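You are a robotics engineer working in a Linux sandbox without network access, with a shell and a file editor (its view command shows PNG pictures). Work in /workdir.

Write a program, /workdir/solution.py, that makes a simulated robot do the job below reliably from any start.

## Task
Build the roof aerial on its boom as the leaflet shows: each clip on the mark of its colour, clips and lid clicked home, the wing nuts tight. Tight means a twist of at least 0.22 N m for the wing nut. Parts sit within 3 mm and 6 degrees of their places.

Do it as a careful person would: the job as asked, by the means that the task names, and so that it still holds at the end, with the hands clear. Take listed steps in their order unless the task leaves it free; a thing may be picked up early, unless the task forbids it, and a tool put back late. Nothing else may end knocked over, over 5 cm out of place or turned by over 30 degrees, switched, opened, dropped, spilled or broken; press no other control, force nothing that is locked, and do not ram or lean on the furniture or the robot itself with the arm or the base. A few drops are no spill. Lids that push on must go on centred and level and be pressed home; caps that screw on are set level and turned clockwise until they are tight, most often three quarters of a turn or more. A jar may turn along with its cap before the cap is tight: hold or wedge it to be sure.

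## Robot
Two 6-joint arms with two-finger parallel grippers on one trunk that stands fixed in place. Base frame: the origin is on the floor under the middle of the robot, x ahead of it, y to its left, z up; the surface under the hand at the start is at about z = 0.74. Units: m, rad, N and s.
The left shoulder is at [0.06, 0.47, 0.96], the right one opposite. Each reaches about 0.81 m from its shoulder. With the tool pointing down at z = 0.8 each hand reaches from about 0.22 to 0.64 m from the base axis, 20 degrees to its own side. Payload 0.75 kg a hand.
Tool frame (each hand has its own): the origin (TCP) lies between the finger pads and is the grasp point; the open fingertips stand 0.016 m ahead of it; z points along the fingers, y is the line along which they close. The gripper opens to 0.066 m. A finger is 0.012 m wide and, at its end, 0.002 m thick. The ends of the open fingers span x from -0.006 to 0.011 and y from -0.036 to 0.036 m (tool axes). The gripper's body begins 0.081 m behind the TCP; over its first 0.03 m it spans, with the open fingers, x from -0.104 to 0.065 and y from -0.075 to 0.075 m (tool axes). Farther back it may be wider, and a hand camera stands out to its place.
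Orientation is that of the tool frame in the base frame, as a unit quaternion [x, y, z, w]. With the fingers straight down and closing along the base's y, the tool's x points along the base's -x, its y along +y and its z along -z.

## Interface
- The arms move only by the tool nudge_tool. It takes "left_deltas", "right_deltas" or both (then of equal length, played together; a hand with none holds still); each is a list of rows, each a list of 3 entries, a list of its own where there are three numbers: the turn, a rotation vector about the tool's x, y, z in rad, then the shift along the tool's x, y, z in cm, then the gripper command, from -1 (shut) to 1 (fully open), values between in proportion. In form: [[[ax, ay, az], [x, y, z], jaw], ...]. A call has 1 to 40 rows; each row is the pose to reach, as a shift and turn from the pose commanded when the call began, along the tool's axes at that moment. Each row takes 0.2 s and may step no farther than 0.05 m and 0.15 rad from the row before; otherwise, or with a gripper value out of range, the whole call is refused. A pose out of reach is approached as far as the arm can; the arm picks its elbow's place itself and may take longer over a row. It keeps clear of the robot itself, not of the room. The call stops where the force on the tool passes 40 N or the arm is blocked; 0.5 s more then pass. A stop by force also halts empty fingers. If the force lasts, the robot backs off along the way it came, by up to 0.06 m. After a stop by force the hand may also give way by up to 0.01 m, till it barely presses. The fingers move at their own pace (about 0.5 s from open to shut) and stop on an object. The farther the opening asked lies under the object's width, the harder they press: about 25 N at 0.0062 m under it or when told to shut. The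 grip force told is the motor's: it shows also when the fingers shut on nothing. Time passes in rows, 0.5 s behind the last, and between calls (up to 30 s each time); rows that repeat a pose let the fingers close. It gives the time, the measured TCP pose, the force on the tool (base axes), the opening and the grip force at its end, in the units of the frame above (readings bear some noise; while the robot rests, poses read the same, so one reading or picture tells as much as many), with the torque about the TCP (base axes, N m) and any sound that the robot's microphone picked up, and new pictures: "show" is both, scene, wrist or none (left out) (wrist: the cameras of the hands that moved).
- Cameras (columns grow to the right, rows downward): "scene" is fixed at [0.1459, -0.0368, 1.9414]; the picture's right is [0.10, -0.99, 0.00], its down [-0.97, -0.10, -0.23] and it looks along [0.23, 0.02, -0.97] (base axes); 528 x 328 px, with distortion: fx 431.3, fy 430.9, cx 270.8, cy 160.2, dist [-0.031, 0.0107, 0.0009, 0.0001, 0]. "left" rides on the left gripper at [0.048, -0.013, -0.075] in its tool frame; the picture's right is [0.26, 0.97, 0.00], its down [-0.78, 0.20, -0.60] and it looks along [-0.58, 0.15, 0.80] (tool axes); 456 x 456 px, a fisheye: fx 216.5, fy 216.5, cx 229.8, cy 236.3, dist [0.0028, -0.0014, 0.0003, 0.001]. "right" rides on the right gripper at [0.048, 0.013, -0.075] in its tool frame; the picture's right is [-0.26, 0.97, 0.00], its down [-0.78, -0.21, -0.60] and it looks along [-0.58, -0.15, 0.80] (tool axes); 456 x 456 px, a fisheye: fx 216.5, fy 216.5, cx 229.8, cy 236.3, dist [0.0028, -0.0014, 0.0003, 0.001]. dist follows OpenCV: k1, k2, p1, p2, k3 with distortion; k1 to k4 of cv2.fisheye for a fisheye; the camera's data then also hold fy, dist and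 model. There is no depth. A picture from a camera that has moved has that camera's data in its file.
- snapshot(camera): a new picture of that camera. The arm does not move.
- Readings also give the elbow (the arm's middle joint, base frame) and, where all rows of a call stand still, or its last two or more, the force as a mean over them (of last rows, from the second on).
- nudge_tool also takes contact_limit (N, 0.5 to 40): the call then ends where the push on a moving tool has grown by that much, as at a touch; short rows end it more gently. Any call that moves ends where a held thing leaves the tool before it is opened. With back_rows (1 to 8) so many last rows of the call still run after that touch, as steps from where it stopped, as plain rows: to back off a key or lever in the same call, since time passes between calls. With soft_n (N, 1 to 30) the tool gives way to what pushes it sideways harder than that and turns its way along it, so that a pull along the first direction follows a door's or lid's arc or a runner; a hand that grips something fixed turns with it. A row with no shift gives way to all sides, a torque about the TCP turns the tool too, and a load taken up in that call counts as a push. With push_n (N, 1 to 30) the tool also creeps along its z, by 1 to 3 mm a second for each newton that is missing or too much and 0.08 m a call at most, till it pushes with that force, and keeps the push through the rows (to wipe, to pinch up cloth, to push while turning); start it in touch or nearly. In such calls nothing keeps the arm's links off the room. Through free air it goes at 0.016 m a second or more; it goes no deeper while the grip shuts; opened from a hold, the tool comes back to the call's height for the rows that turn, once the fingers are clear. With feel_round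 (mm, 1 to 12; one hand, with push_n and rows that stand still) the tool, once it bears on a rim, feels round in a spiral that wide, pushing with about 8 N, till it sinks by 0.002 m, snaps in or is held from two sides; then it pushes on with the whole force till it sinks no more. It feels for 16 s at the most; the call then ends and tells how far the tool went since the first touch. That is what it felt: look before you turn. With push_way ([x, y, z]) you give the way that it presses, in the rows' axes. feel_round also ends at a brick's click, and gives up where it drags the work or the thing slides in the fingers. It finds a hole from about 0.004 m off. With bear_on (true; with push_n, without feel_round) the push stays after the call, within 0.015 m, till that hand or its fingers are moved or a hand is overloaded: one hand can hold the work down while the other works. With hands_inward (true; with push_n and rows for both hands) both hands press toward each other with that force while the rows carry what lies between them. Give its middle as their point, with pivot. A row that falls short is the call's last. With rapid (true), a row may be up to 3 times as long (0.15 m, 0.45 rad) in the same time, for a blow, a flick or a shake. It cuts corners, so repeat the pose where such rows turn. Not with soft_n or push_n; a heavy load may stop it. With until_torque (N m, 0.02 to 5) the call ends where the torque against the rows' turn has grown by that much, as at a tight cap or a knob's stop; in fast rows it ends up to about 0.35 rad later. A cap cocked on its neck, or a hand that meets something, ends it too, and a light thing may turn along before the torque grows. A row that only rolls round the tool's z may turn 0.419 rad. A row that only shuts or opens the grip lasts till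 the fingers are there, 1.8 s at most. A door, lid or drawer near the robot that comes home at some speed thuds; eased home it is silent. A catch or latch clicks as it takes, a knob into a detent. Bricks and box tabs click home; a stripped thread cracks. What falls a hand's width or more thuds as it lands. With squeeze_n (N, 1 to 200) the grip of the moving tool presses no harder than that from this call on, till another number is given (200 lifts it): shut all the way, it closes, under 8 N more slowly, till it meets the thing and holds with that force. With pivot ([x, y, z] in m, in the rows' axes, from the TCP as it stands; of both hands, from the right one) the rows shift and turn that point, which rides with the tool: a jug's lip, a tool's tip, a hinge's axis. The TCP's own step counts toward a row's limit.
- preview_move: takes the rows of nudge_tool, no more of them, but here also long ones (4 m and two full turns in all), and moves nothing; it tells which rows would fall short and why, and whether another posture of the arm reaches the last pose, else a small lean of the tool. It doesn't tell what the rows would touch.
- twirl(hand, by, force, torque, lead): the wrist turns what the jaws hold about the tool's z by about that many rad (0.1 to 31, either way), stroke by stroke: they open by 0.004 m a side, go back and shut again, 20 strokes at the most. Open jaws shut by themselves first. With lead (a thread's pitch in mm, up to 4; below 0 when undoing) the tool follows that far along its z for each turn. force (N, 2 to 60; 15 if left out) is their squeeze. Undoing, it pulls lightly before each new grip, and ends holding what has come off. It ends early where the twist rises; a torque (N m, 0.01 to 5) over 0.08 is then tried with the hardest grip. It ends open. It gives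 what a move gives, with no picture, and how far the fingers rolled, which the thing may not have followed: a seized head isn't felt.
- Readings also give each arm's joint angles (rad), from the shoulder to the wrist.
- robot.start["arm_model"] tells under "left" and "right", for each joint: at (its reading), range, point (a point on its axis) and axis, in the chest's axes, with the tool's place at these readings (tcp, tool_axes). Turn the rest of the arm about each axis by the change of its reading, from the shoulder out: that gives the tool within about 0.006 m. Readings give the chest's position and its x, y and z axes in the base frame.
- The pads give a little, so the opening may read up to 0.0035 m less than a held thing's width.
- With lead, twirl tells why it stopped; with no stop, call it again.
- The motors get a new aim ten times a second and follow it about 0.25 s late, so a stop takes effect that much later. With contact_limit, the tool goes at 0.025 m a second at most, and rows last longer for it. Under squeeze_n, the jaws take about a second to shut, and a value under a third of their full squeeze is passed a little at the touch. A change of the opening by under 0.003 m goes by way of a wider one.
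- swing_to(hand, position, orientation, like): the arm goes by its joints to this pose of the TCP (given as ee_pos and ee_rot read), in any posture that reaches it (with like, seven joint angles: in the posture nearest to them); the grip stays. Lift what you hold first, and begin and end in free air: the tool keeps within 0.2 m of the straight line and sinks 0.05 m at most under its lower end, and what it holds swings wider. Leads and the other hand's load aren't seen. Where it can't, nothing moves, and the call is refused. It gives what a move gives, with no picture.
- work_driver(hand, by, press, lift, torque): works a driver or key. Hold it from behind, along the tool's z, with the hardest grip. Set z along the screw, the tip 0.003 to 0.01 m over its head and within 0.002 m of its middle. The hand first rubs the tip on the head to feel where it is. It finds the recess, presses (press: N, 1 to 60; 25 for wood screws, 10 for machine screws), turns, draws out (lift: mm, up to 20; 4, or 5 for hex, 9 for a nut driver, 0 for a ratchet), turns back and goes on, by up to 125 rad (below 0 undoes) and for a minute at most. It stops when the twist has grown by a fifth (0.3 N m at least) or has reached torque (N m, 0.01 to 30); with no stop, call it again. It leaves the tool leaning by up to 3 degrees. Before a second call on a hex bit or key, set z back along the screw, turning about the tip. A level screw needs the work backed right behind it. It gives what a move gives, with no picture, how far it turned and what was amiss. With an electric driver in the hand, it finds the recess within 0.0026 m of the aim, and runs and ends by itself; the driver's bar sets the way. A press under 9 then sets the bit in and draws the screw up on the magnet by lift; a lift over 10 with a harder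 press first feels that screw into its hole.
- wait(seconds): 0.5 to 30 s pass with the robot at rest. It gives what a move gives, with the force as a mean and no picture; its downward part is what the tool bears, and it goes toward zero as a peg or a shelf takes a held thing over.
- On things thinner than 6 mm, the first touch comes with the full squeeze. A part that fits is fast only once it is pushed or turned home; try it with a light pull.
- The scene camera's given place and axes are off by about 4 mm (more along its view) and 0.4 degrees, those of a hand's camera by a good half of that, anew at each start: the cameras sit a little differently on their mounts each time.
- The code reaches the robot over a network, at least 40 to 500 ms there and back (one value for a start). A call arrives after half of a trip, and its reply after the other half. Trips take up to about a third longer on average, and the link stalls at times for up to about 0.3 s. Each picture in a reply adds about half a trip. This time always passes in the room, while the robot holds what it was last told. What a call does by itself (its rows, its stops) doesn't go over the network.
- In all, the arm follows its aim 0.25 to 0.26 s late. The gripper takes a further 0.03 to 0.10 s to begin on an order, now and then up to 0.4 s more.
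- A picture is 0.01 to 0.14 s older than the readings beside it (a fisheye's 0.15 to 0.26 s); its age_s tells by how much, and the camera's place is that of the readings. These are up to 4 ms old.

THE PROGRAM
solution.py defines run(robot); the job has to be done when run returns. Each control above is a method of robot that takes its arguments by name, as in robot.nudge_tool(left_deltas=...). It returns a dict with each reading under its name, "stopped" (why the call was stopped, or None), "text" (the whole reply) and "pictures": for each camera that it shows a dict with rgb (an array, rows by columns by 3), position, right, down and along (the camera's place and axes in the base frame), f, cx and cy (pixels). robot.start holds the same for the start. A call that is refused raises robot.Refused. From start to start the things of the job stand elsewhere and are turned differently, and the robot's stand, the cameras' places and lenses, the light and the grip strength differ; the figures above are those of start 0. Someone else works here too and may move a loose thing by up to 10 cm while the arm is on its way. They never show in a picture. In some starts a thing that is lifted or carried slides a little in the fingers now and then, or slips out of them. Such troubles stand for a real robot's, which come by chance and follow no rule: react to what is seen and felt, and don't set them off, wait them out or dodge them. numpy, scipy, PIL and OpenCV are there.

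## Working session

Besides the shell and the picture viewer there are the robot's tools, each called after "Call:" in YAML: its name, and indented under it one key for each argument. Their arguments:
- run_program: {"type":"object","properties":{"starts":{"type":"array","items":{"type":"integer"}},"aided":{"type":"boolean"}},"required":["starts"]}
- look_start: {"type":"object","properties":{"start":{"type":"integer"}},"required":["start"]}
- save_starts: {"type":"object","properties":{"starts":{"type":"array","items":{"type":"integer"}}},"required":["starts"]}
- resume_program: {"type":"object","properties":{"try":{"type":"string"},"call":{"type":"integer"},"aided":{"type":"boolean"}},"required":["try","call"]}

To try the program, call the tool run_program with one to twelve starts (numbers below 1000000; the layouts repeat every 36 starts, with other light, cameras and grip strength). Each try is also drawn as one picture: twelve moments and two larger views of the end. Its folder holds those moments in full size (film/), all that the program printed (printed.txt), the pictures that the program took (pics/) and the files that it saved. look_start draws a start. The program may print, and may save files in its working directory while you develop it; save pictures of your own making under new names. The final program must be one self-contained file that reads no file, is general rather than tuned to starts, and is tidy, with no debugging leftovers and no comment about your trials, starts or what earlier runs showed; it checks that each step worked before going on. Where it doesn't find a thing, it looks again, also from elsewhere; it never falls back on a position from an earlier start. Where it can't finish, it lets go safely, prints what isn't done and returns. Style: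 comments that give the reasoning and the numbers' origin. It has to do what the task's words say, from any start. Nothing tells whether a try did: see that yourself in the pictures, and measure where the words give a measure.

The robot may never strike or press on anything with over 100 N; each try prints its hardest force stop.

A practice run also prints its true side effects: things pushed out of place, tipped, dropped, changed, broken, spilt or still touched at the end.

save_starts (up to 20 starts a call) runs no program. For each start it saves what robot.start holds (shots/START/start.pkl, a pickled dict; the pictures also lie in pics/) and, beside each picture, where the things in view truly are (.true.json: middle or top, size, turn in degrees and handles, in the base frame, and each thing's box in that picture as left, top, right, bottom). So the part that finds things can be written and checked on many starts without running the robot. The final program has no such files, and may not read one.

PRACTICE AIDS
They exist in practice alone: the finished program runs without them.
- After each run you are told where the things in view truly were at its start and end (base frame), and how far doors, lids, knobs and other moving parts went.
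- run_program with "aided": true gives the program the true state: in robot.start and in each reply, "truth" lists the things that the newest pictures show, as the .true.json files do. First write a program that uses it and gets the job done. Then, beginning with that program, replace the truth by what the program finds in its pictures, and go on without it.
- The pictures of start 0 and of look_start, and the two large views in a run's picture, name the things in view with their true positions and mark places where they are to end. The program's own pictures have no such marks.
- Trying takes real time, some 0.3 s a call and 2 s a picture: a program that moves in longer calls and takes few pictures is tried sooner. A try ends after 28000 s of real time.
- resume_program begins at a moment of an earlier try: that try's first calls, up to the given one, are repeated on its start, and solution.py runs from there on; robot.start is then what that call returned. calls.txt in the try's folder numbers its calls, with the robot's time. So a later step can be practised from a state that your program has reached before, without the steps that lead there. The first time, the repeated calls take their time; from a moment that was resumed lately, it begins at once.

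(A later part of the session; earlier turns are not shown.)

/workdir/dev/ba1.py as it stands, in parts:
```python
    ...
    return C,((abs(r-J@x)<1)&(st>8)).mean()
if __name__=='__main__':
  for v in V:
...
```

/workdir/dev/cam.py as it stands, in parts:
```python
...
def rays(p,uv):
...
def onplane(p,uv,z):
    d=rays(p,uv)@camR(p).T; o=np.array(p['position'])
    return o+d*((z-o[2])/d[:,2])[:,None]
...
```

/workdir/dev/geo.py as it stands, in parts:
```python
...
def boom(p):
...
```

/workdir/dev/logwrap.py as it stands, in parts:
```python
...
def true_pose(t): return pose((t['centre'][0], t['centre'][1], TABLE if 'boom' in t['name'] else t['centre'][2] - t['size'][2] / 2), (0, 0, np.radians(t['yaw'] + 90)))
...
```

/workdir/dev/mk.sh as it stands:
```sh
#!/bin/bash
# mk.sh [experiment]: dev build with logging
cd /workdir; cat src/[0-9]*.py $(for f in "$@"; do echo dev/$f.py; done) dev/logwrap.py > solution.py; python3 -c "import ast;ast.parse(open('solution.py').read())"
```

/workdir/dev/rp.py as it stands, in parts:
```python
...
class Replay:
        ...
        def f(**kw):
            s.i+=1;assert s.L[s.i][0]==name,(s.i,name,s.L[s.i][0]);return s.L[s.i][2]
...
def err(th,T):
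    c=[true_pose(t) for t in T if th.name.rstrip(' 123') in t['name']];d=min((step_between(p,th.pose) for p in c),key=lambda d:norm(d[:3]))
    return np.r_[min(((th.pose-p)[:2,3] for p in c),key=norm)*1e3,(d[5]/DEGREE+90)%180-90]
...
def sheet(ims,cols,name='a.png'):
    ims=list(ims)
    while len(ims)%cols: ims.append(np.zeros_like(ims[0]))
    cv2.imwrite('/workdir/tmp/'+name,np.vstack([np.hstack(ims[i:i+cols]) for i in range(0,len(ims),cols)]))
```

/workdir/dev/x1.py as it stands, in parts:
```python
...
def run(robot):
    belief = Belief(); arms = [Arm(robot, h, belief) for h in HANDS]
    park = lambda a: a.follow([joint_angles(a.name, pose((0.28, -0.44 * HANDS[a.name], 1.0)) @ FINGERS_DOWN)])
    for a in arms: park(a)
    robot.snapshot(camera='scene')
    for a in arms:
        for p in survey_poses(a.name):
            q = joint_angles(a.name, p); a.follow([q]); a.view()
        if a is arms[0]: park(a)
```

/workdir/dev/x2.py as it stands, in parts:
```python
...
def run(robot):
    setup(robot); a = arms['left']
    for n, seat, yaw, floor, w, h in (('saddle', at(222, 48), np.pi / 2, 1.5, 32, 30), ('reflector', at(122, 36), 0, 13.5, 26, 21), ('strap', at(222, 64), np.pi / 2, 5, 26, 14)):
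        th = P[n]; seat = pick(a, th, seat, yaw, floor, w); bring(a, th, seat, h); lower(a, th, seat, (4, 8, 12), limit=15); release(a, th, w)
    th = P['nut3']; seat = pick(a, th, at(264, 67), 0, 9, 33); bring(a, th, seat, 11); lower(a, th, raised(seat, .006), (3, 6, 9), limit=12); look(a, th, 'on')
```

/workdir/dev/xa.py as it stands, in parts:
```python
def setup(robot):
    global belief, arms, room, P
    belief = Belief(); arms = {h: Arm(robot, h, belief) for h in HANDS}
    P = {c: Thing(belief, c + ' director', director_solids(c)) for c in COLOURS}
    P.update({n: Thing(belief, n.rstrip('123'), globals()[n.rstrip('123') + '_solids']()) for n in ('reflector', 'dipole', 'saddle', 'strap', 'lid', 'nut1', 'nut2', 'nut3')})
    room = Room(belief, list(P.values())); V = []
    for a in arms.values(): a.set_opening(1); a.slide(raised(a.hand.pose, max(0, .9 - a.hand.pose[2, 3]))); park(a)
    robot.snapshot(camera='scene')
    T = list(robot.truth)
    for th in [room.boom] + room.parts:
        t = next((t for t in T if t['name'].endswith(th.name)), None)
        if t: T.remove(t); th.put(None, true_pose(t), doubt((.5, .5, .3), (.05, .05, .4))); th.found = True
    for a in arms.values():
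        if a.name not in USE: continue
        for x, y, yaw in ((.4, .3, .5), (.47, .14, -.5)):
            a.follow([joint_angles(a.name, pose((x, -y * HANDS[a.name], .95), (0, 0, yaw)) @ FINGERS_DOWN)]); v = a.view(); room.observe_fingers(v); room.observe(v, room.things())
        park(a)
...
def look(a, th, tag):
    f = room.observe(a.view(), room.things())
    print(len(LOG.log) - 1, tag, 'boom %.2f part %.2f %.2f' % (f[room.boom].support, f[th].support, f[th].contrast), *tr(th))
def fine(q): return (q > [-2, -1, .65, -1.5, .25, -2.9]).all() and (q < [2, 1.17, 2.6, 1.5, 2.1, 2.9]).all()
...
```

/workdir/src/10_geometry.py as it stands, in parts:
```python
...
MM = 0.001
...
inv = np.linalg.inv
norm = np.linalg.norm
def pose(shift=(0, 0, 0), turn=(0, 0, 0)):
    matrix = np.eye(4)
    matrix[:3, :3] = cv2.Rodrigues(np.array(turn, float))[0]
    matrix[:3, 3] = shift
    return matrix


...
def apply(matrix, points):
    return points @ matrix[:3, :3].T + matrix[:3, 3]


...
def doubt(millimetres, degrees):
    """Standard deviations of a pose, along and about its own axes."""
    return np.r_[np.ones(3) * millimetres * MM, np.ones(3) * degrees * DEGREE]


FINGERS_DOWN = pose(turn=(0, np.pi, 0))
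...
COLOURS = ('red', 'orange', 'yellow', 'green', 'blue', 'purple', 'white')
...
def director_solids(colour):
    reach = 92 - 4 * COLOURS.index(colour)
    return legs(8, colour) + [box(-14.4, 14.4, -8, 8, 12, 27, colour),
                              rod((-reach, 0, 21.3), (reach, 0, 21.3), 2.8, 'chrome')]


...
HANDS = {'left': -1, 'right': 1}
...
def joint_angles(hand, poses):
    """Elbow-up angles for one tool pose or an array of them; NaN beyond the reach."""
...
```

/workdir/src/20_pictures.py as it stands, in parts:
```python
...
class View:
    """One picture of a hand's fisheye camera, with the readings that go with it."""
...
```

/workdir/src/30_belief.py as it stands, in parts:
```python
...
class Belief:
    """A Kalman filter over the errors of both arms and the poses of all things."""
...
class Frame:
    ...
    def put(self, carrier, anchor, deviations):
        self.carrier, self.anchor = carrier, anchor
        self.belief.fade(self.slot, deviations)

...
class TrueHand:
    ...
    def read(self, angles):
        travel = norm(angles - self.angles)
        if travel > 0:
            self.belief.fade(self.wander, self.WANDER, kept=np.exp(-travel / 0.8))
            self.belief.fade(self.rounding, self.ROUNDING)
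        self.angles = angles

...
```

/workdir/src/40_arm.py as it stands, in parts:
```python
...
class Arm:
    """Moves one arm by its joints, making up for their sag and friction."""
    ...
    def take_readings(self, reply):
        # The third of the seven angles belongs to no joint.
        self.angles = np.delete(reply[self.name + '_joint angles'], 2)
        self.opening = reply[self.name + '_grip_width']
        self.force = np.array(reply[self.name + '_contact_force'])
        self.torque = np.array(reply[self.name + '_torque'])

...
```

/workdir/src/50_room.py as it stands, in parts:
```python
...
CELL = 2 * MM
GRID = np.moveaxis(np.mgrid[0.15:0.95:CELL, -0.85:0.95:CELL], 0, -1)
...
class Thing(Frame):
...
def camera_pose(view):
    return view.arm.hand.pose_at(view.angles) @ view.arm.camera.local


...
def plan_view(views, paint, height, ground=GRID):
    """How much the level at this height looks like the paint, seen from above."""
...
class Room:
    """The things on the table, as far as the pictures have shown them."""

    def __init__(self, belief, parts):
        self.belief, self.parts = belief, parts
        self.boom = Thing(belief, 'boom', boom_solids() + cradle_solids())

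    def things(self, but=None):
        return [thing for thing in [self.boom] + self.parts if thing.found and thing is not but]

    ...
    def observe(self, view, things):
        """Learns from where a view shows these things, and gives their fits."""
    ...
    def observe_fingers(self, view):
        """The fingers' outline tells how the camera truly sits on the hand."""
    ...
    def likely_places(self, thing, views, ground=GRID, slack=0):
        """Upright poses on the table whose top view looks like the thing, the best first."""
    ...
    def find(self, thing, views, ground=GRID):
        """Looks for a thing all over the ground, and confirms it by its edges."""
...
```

```bash
cd /workdir && sed -i "/print(thing.name, '%.2f' % score/d" src/50_room.py && dev/mk.sh x1 && cat > dev/t1.py <<'EOF'
from rp import *
def perceive(run):
    robot=Replay(run);T={}
    for n,k,o in robot.L:
        for t in o.get('truth',[]): T[t['name'],tuple(np.round(t['centre'],2))]=t
    T=list(T.values()) or truth0(int(run.split('start')[1])%36)
    belief=Belief();arms=[Arm(robot,h,belief) for h in HANDS];V=[]
    for n,k,o in robot.L[1:]:
        if n=='snapshot':
            (h,p),=o['pictures'].items()
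            if h!='scene':V.append(View(arms[h=='right'],p))
        else:
            for a in arms:a.take_readings(o);a.hand.read(a.angles)
    parts=[Thing(belief,c+' director',director_solids(c)) for c in COLOURS]+[Thing(belief,n,globals()[n+'_solids']()) for n in('reflector','dipole','saddle','strap','lid','nut','nut','nut')]
    room=Room(belief,parts)
    for v in V: room.observe_fingers(v)
    b=room.boom
    C=[next(room.likely_places(b,[v],GRID[50:300,200:700],8*MM),(0,None)) for v in V if abs(camera_pose(v)[1,3])<.22];s,p=max(C,key=lambda c:c[0]);b.put(None,p,doubt((20,20,.1),(.05,.05,4)));b.found=True
    F=[room.observe(v,[b])[b] for v in sorted(V,key=lambda v:norm((camera_pose(v)-p)[:3,3]))]
    for th in parts: room.find(th,V)
    e=err(b,T);print(run,'boom %.2f'%s,e,''.join('+' if f.good else '-' for f in F),[(th.name,th.found,err(th,T)-e) for th in parts if not th.found or (abs(err(th,T)-e)>(2.5,2.5,5)).any()],flush=True)
    for a in arms:a.robot=None
    pickle.dump((room,arms,V,T),open(f'/workdir/tmp/{run}.pk','wb'))
if __name__=='__main__':
    for r in sys.argv[1:]: perceive(r)
EOF
cd dev; (python3 t1.py 019_start{36,37,38,39,40,41} & python3 t1.py 019_start{42,43,44,45,46,47}; wait); python3 -c "
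from rp import *
for s in range(36,48):
    T=pickle.load(open(f'/workdir/tmp/019_start{s}.pk','rb'))[3];b=[t for t in T if 'boom' in t['name']][0]
    print(s,[(t['name'],np.round(np.subtract(t['centre'],b['centre'][:2]+[.74])*1e3),np.array(t['size'])*1e3,t['yaw']) for t in T if 'leaf' in t['name'] or s==47 and t['centre'][1]>.7])
"
```

```text
019_start42 boom 0.36 [-2.8 -1.6 -0.2] +++++++++----- [('dipole', True, array([3.8, 0.3, 0.1])), ('strap', True, array([4.4, 0.9, 0.4])), ('nut', True, array([ 3.5,  0.5, -0.2]))]
019_start36 boom 0.28 [-6.5 -1.2 -0.3] ++++++++-+---- [('red director', True, array([-2.6, -1.4, -0.3])), ('blue director', True, array([-2.6, -2.3,  0.3])), ('white director', True, array([-3.3, -0. , -0. ])), ('dipole', True, array([ 4.4, -0. , -0.3])), ('saddle', True, array([ 2.9, -0.2,  0.3])), ('strap', True, array([3.6, 0.1, 0.2])), ('nut', True, array([ 4.2, -0.4, -0.2])), ('nut', True, array([ 1.3, -1.9,  8.5]))]
019_start43 boom 0.41 [-4.5 -4.3 -0.7] +++++++++----- [('orange director', True, array([-3.5,  1.8, -0.5])), ('yellow director', True, array([-4.2, -1.1,  0.5])), ('green director', True, array([-5.9, -2. ,  0.8])), ('blue director', True, array([-3.5, -0.1, -0.4])), ('purple director', True, array([-2.5, -1.1, -0.3])), ('white director', True, array([-3.5,  0.9,  0.1])), ('reflector', True, array([ 3.8, -0.7,  0.1])), ('dipole', True, array([ 6.8, -0.4,  0. ])), ('saddle', True, array([ 5.8,  0.3, -0.2])), ('strap', True, array([ 7.7, -1.7, -0.5])), ('nut', True, array([ 4. , -1.2, -0.5]))]
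019_start37 boom 0.21 [-0.6  4.3  0.4] -+++-+++--++-- [('reflector', True, array([-3.4, -0.3,  0.3])), ('nut', True, array([-0.9, -3. ,  0.9]))]
019_start44 boom 0.35 [0.7 3.8 0.3] ++++++++++---- []
019_start38 boom 0.48 [-9.6  3.5  0.3] +++++++++----- [('red director', True, array([ 3.6,  0.2, -0.4])), ('orange director', True, array([ 3.4, -0.4,  0.3])), ('green director', True, array([ 4.4, -0.2,  0.1])), ('purple director', True, array([ 2.7, -1. ,  0.2])), ('white director', True, array([3.4, 0.1, 0.1]))]
019_start45 boom 0.33 [-10.2  -0.6  -0. ] +++++++++----- []
019_start39 boom 0.10 [-13.3   4.2   0.5] -+++++++---+-- [('red director', True, array([ 2.7,  0.7, -0.5])), ('orange director', True, array([3.5, 0.8, 0.1])), ('yellow director', True, array([ 2.6,  1.6, -0.7])), ('reflector', True, array([-2.7, -0.4, -0.1])), ('strap', True, array([-2.7,  0.3, -0.5]))]
019_start46 boom 0.10 [-5.7  1.5  0.1] ++++++++--++-- []
019_start40 boom 0.45 [-13.3   2.8   0.3] ++++++++------ [('red director', True, array([ 2.6,  0.3, -0.2])), ('white director', True, array([ 3.1,  0.3, -0.2])), ('dipole', True, array([ 0.3, -3. , -0.4])), ('strap', True, array([ 2. , -3.3, -0.6])), ('nut', True, array([-1.4, -3.9,  0.1]))]
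019_start47 boom 0.43 [-1.7 -4.1 -0.2] +++++++++----- []
019_start41 boom 0.19 [-14.    0.7   0.2] -+-+++--++--++ []
36 [('leaflet', array([222.,  32., 142.]), array([420., 155., 283.]), -89.0)]
37 [('leaflet', array([238.,  87., 142.]), array([420., 155., 283.]), -89.0), ('leaflet', array([274., 580., 142.]), array([420., 155., 283.]), -90.0)]
38 [('leaflet', array([264., -60., 142.]), array([420., 155., 283.]), -87.0)]
39 [('leaflet', array([248.,  12., 142.]), array([420., 155., 283.]), -91.0), ('leaflet', array([274., 580., 142.]), array([420., 155., 283.]), -90.0)]
40 []
41 [('leaflet', array([261.,  34., 142.]), array([420., 155., 283.]), -87.0), ('leaflet', array([274., 580., 142.]), array([420., 155., 283.]), -90.0)]
42 [('leaflet', array([267., -37., 142.]), array([420., 155., 283.]), -87.0)]
43 [('leaflet', array([213.,  82., 142.]), array([420., 155., 283.]), -93.0)]
44 []
45 []
46 [('leaflet', array([262.,  -4., 142.]), array([420., 155., 283.]), -90.0), ('leaflet', array([274., 580., 142.]), array([420., 155., 283.]), -90.0)]Traceback (most recent call last):
  File "<string>", line 5, in <module>
    print(s,[(t['name'],np.round(np.subtract(t['centre'],b['centre'][:2]+[.74])*1e3),np.array(t['size'])*1e3,t['yaw']) for t in T if 'leaf' in t['name'] or s==47 and t['centre'][1]>.7])
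                                                                                              ~^^^^^^^^
KeyError: 'size'
```

```bash
cd /workdir/dev && cat > t5.py <<'EOF'
from rp import *
I=[]
for s in range(36,48):
    room,arms,V,T=pickle.load(open(f'/workdir/tmp/019_start{s}.pk','rb'))
    im=cv2.cvtColor(np.uint8(plan_view(V,'table',0)*255),cv2.COLOR_GRAY2BGR)
    b=[t for t in T if 'boom' in t['name']][0];G=room.boom.pose@inv(true_pose(b))
    for t in T:
        if 'size' in t and ('leaf' in t['name'] or t['centre'][1]>b['centre'][1]+.6):
            c=apply(G@pose(t['centre'],(0,0,np.radians(t['yaw']))),np.array([[1,1,0],[1,-1,0],[-1,-1,0],[-1,1,0]])*t['size']/2)
            cv2.polylines(im,[np.int32((c[:,:2]-GRID[0,0])/CELL)[:,::-1]],True,(0,0,255),2)
    I.append(cv2.resize(im[::-1,::-1],None,fx=.55,fy=.55,interpolation=cv2.INTER_AREA))
sheet(I,3)
EOF
python3 t5.py
```

```text
(no output)
```

View /workdir/tmp/a.png

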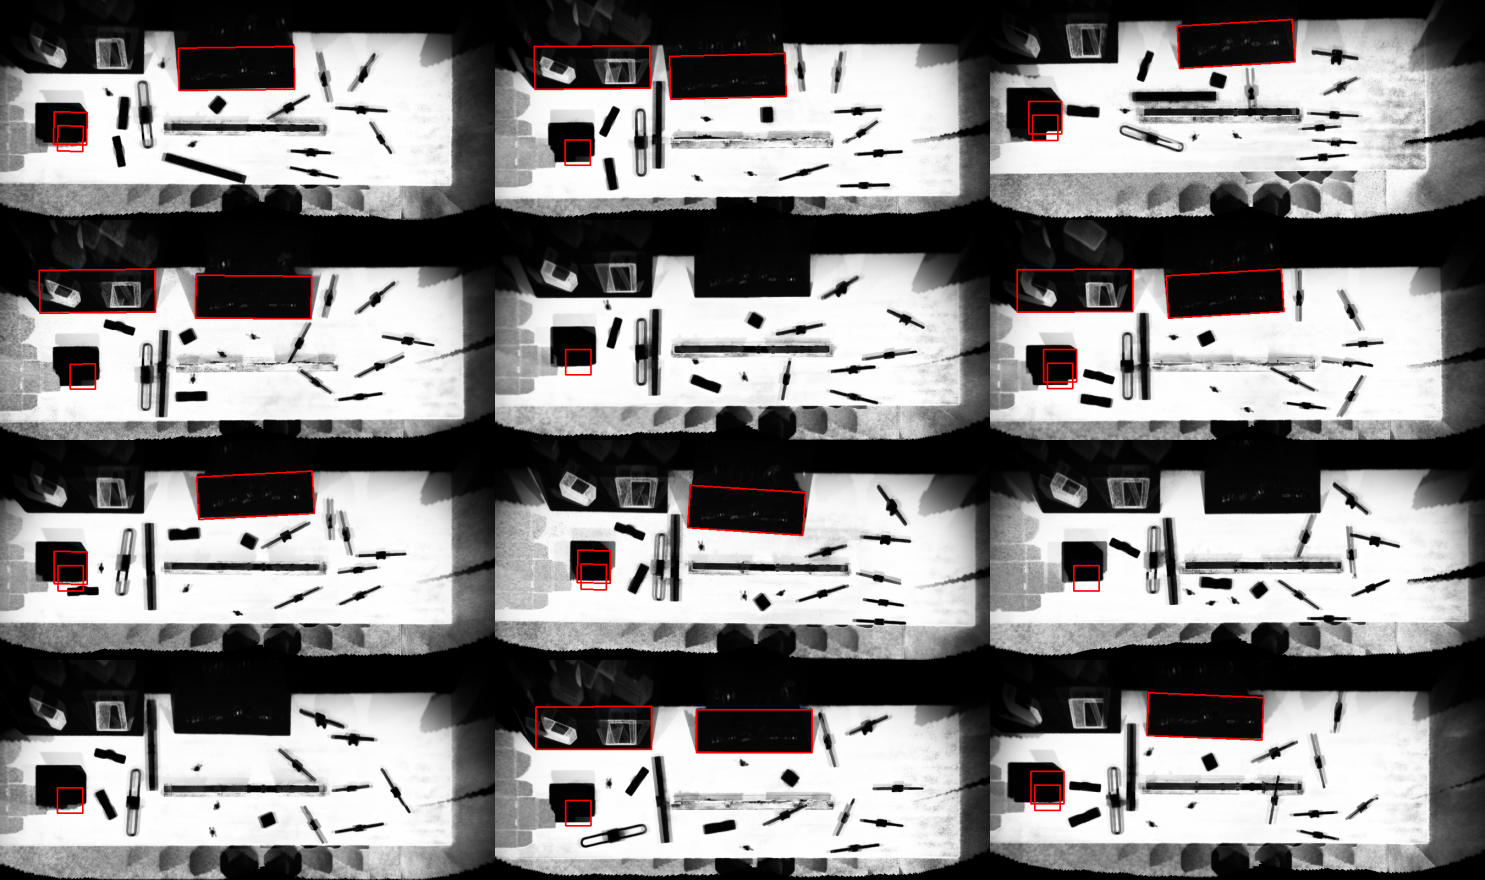

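```bash
cd /workdir/dev && ls ../runs/018_start0/film | head -20 && python3 -c "
from rp import *
import glob
for s in (17,33): print([(t['name'],t['centre'],t['yaw']) for t in truth0(s) if t['name'][-4:] in('boom','ctor')])
T=pickle.load(open('/workdir/tmp/019_start47.pk','rb'))[3];print([(t['name'],t['centre'],t.get('size')) for t in T if t['centre'][1]>.7])
f=sorted(glob.glob('../runs/018_start0/film/*'));print([cv2.imread(x).shape for x in f[-3:]])
im=cv2.imread('../runs/018_start0/film.png');print(im.shape);cv2.imwrite('../tmp/a.png',im[int(im.shape[0]*.55):])
"
```

```text
00_281s.png
01_281s.png
02_297s.png
03_297s.png
04_297s.png
05_314s.png
06_314s.png
07_331s.png
08_331s.png
09_331s.png
10_342s.png
11_342s.png
[('flat reflector', [0.443, 0.292, 0.75], -87.0), ('red director', [0.418, -0.446, 0.753], 33.0), ('orange director', [0.414, -0.08, 0.753], -150.0), ('yellow director', [0.678, -0.3, 0.753], 170.0), ('green director', [0.329, -0.238, 0.753], -8.0), ('blue director', [0.559, -0.226, 0.753], 69.0), ('purple director', [0.386, -0.252, 0.753], 170.0), ('white director', [0.586, -0.095, 0.753], -143.0), ('aerial boom', [0.485, 0.06, 0.792], -90.0)]
[('flat reflector', [0.429, 0.31, 0.75], 52.0), ('red director', [0.606, -0.068, 0.753], 5.0), ('orange director', [0.355, -0.399, 0.753], -4.0), ('yellow director', [0.364, -0.072, 0.753], -29.0), ('green director', [0.405, -0.32, 0.753], 8.0), ('blue director', [0.615, -0.238, 0.753], -111.0), ('purple director', [0.601, -0.329, 0.753], 75.0), ('white director', [0.533, -0.414, 0.753], 67.0), ('aerial boom', [0.485, 0.11, 0.792], -90.0)]
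[('address label', [0.449, 0.745, 0.815], [0.092, 0.092, 0.0]), ('label feeder', [0.486, 0.745, 0.777], [0.12, 0.118, 0.075]), ('brown mailer right inner wall', [0.447, 0.855, 0.741], None)]
[(400, 640, 3), (400, 640, 3), (400, 640, 3)]
(1000, 1280, 3)
```

View /workdir/tmp/a.png

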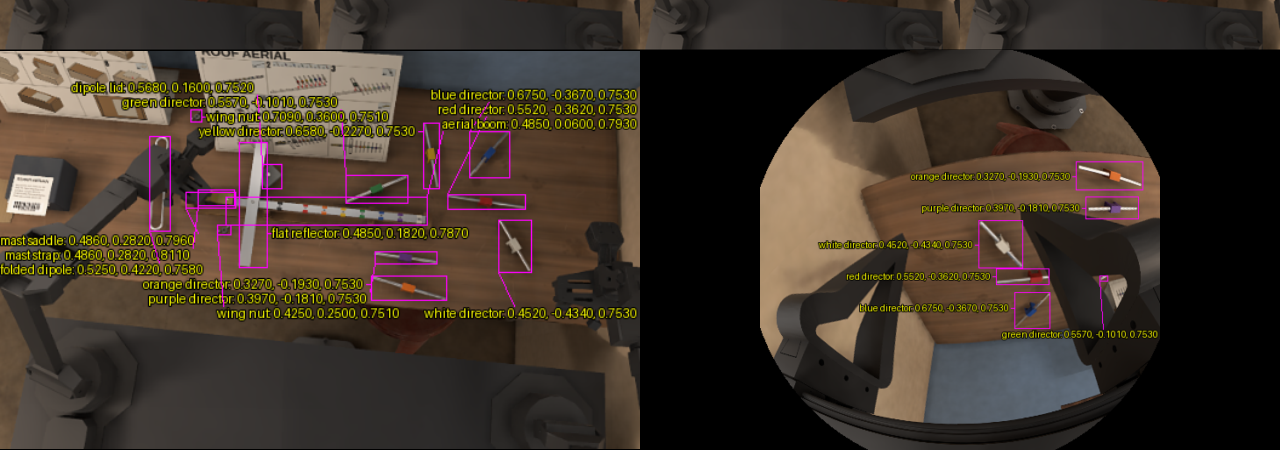

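```bash
cd /workdir/dev && python3 -c "
from rp import *
import cam
R=Replay('019_start36');s=pickle.load(open('../shots/0/start.pkl','rb'));R.start=s
a=Arm(R,'right',Belief());a.angles=joint_angles('right',pose((.3,-.47,1))@FINGERS_DOWN);v=View(a,s['pictures']['right']);C=camera_pose(v)
d=v.rays(np.array([[97,46],[110,80.]]))@C[:3,:3].T
for z in (.7,.75,.8,.83,.86): print(z,(C[:3,3]+d*((z-C[2,3])/d[:,2:]))[:,:2].ravel()*1e3,cam.onplane(s['pictures']['scene'],[[498,264]],z)[0,:2]*1e3)
"
```

```text
0.7 [  64.6 -645.2  142.8 -641.8] [ 199.8 -675.7]
0.75 [  89.5 -620.1  157.3 -617.2] [ 197.6 -650. ]
0.8 [ 114.4 -595.1  171.8 -592.7] [ 195.5 -624.3]
0.83 [ 129.4 -580.1  180.5 -577.9] [ 194.2 -608.8]
0.86 [ 144.3 -565.1  189.2 -563.2] [ 192.9 -593.4]
```

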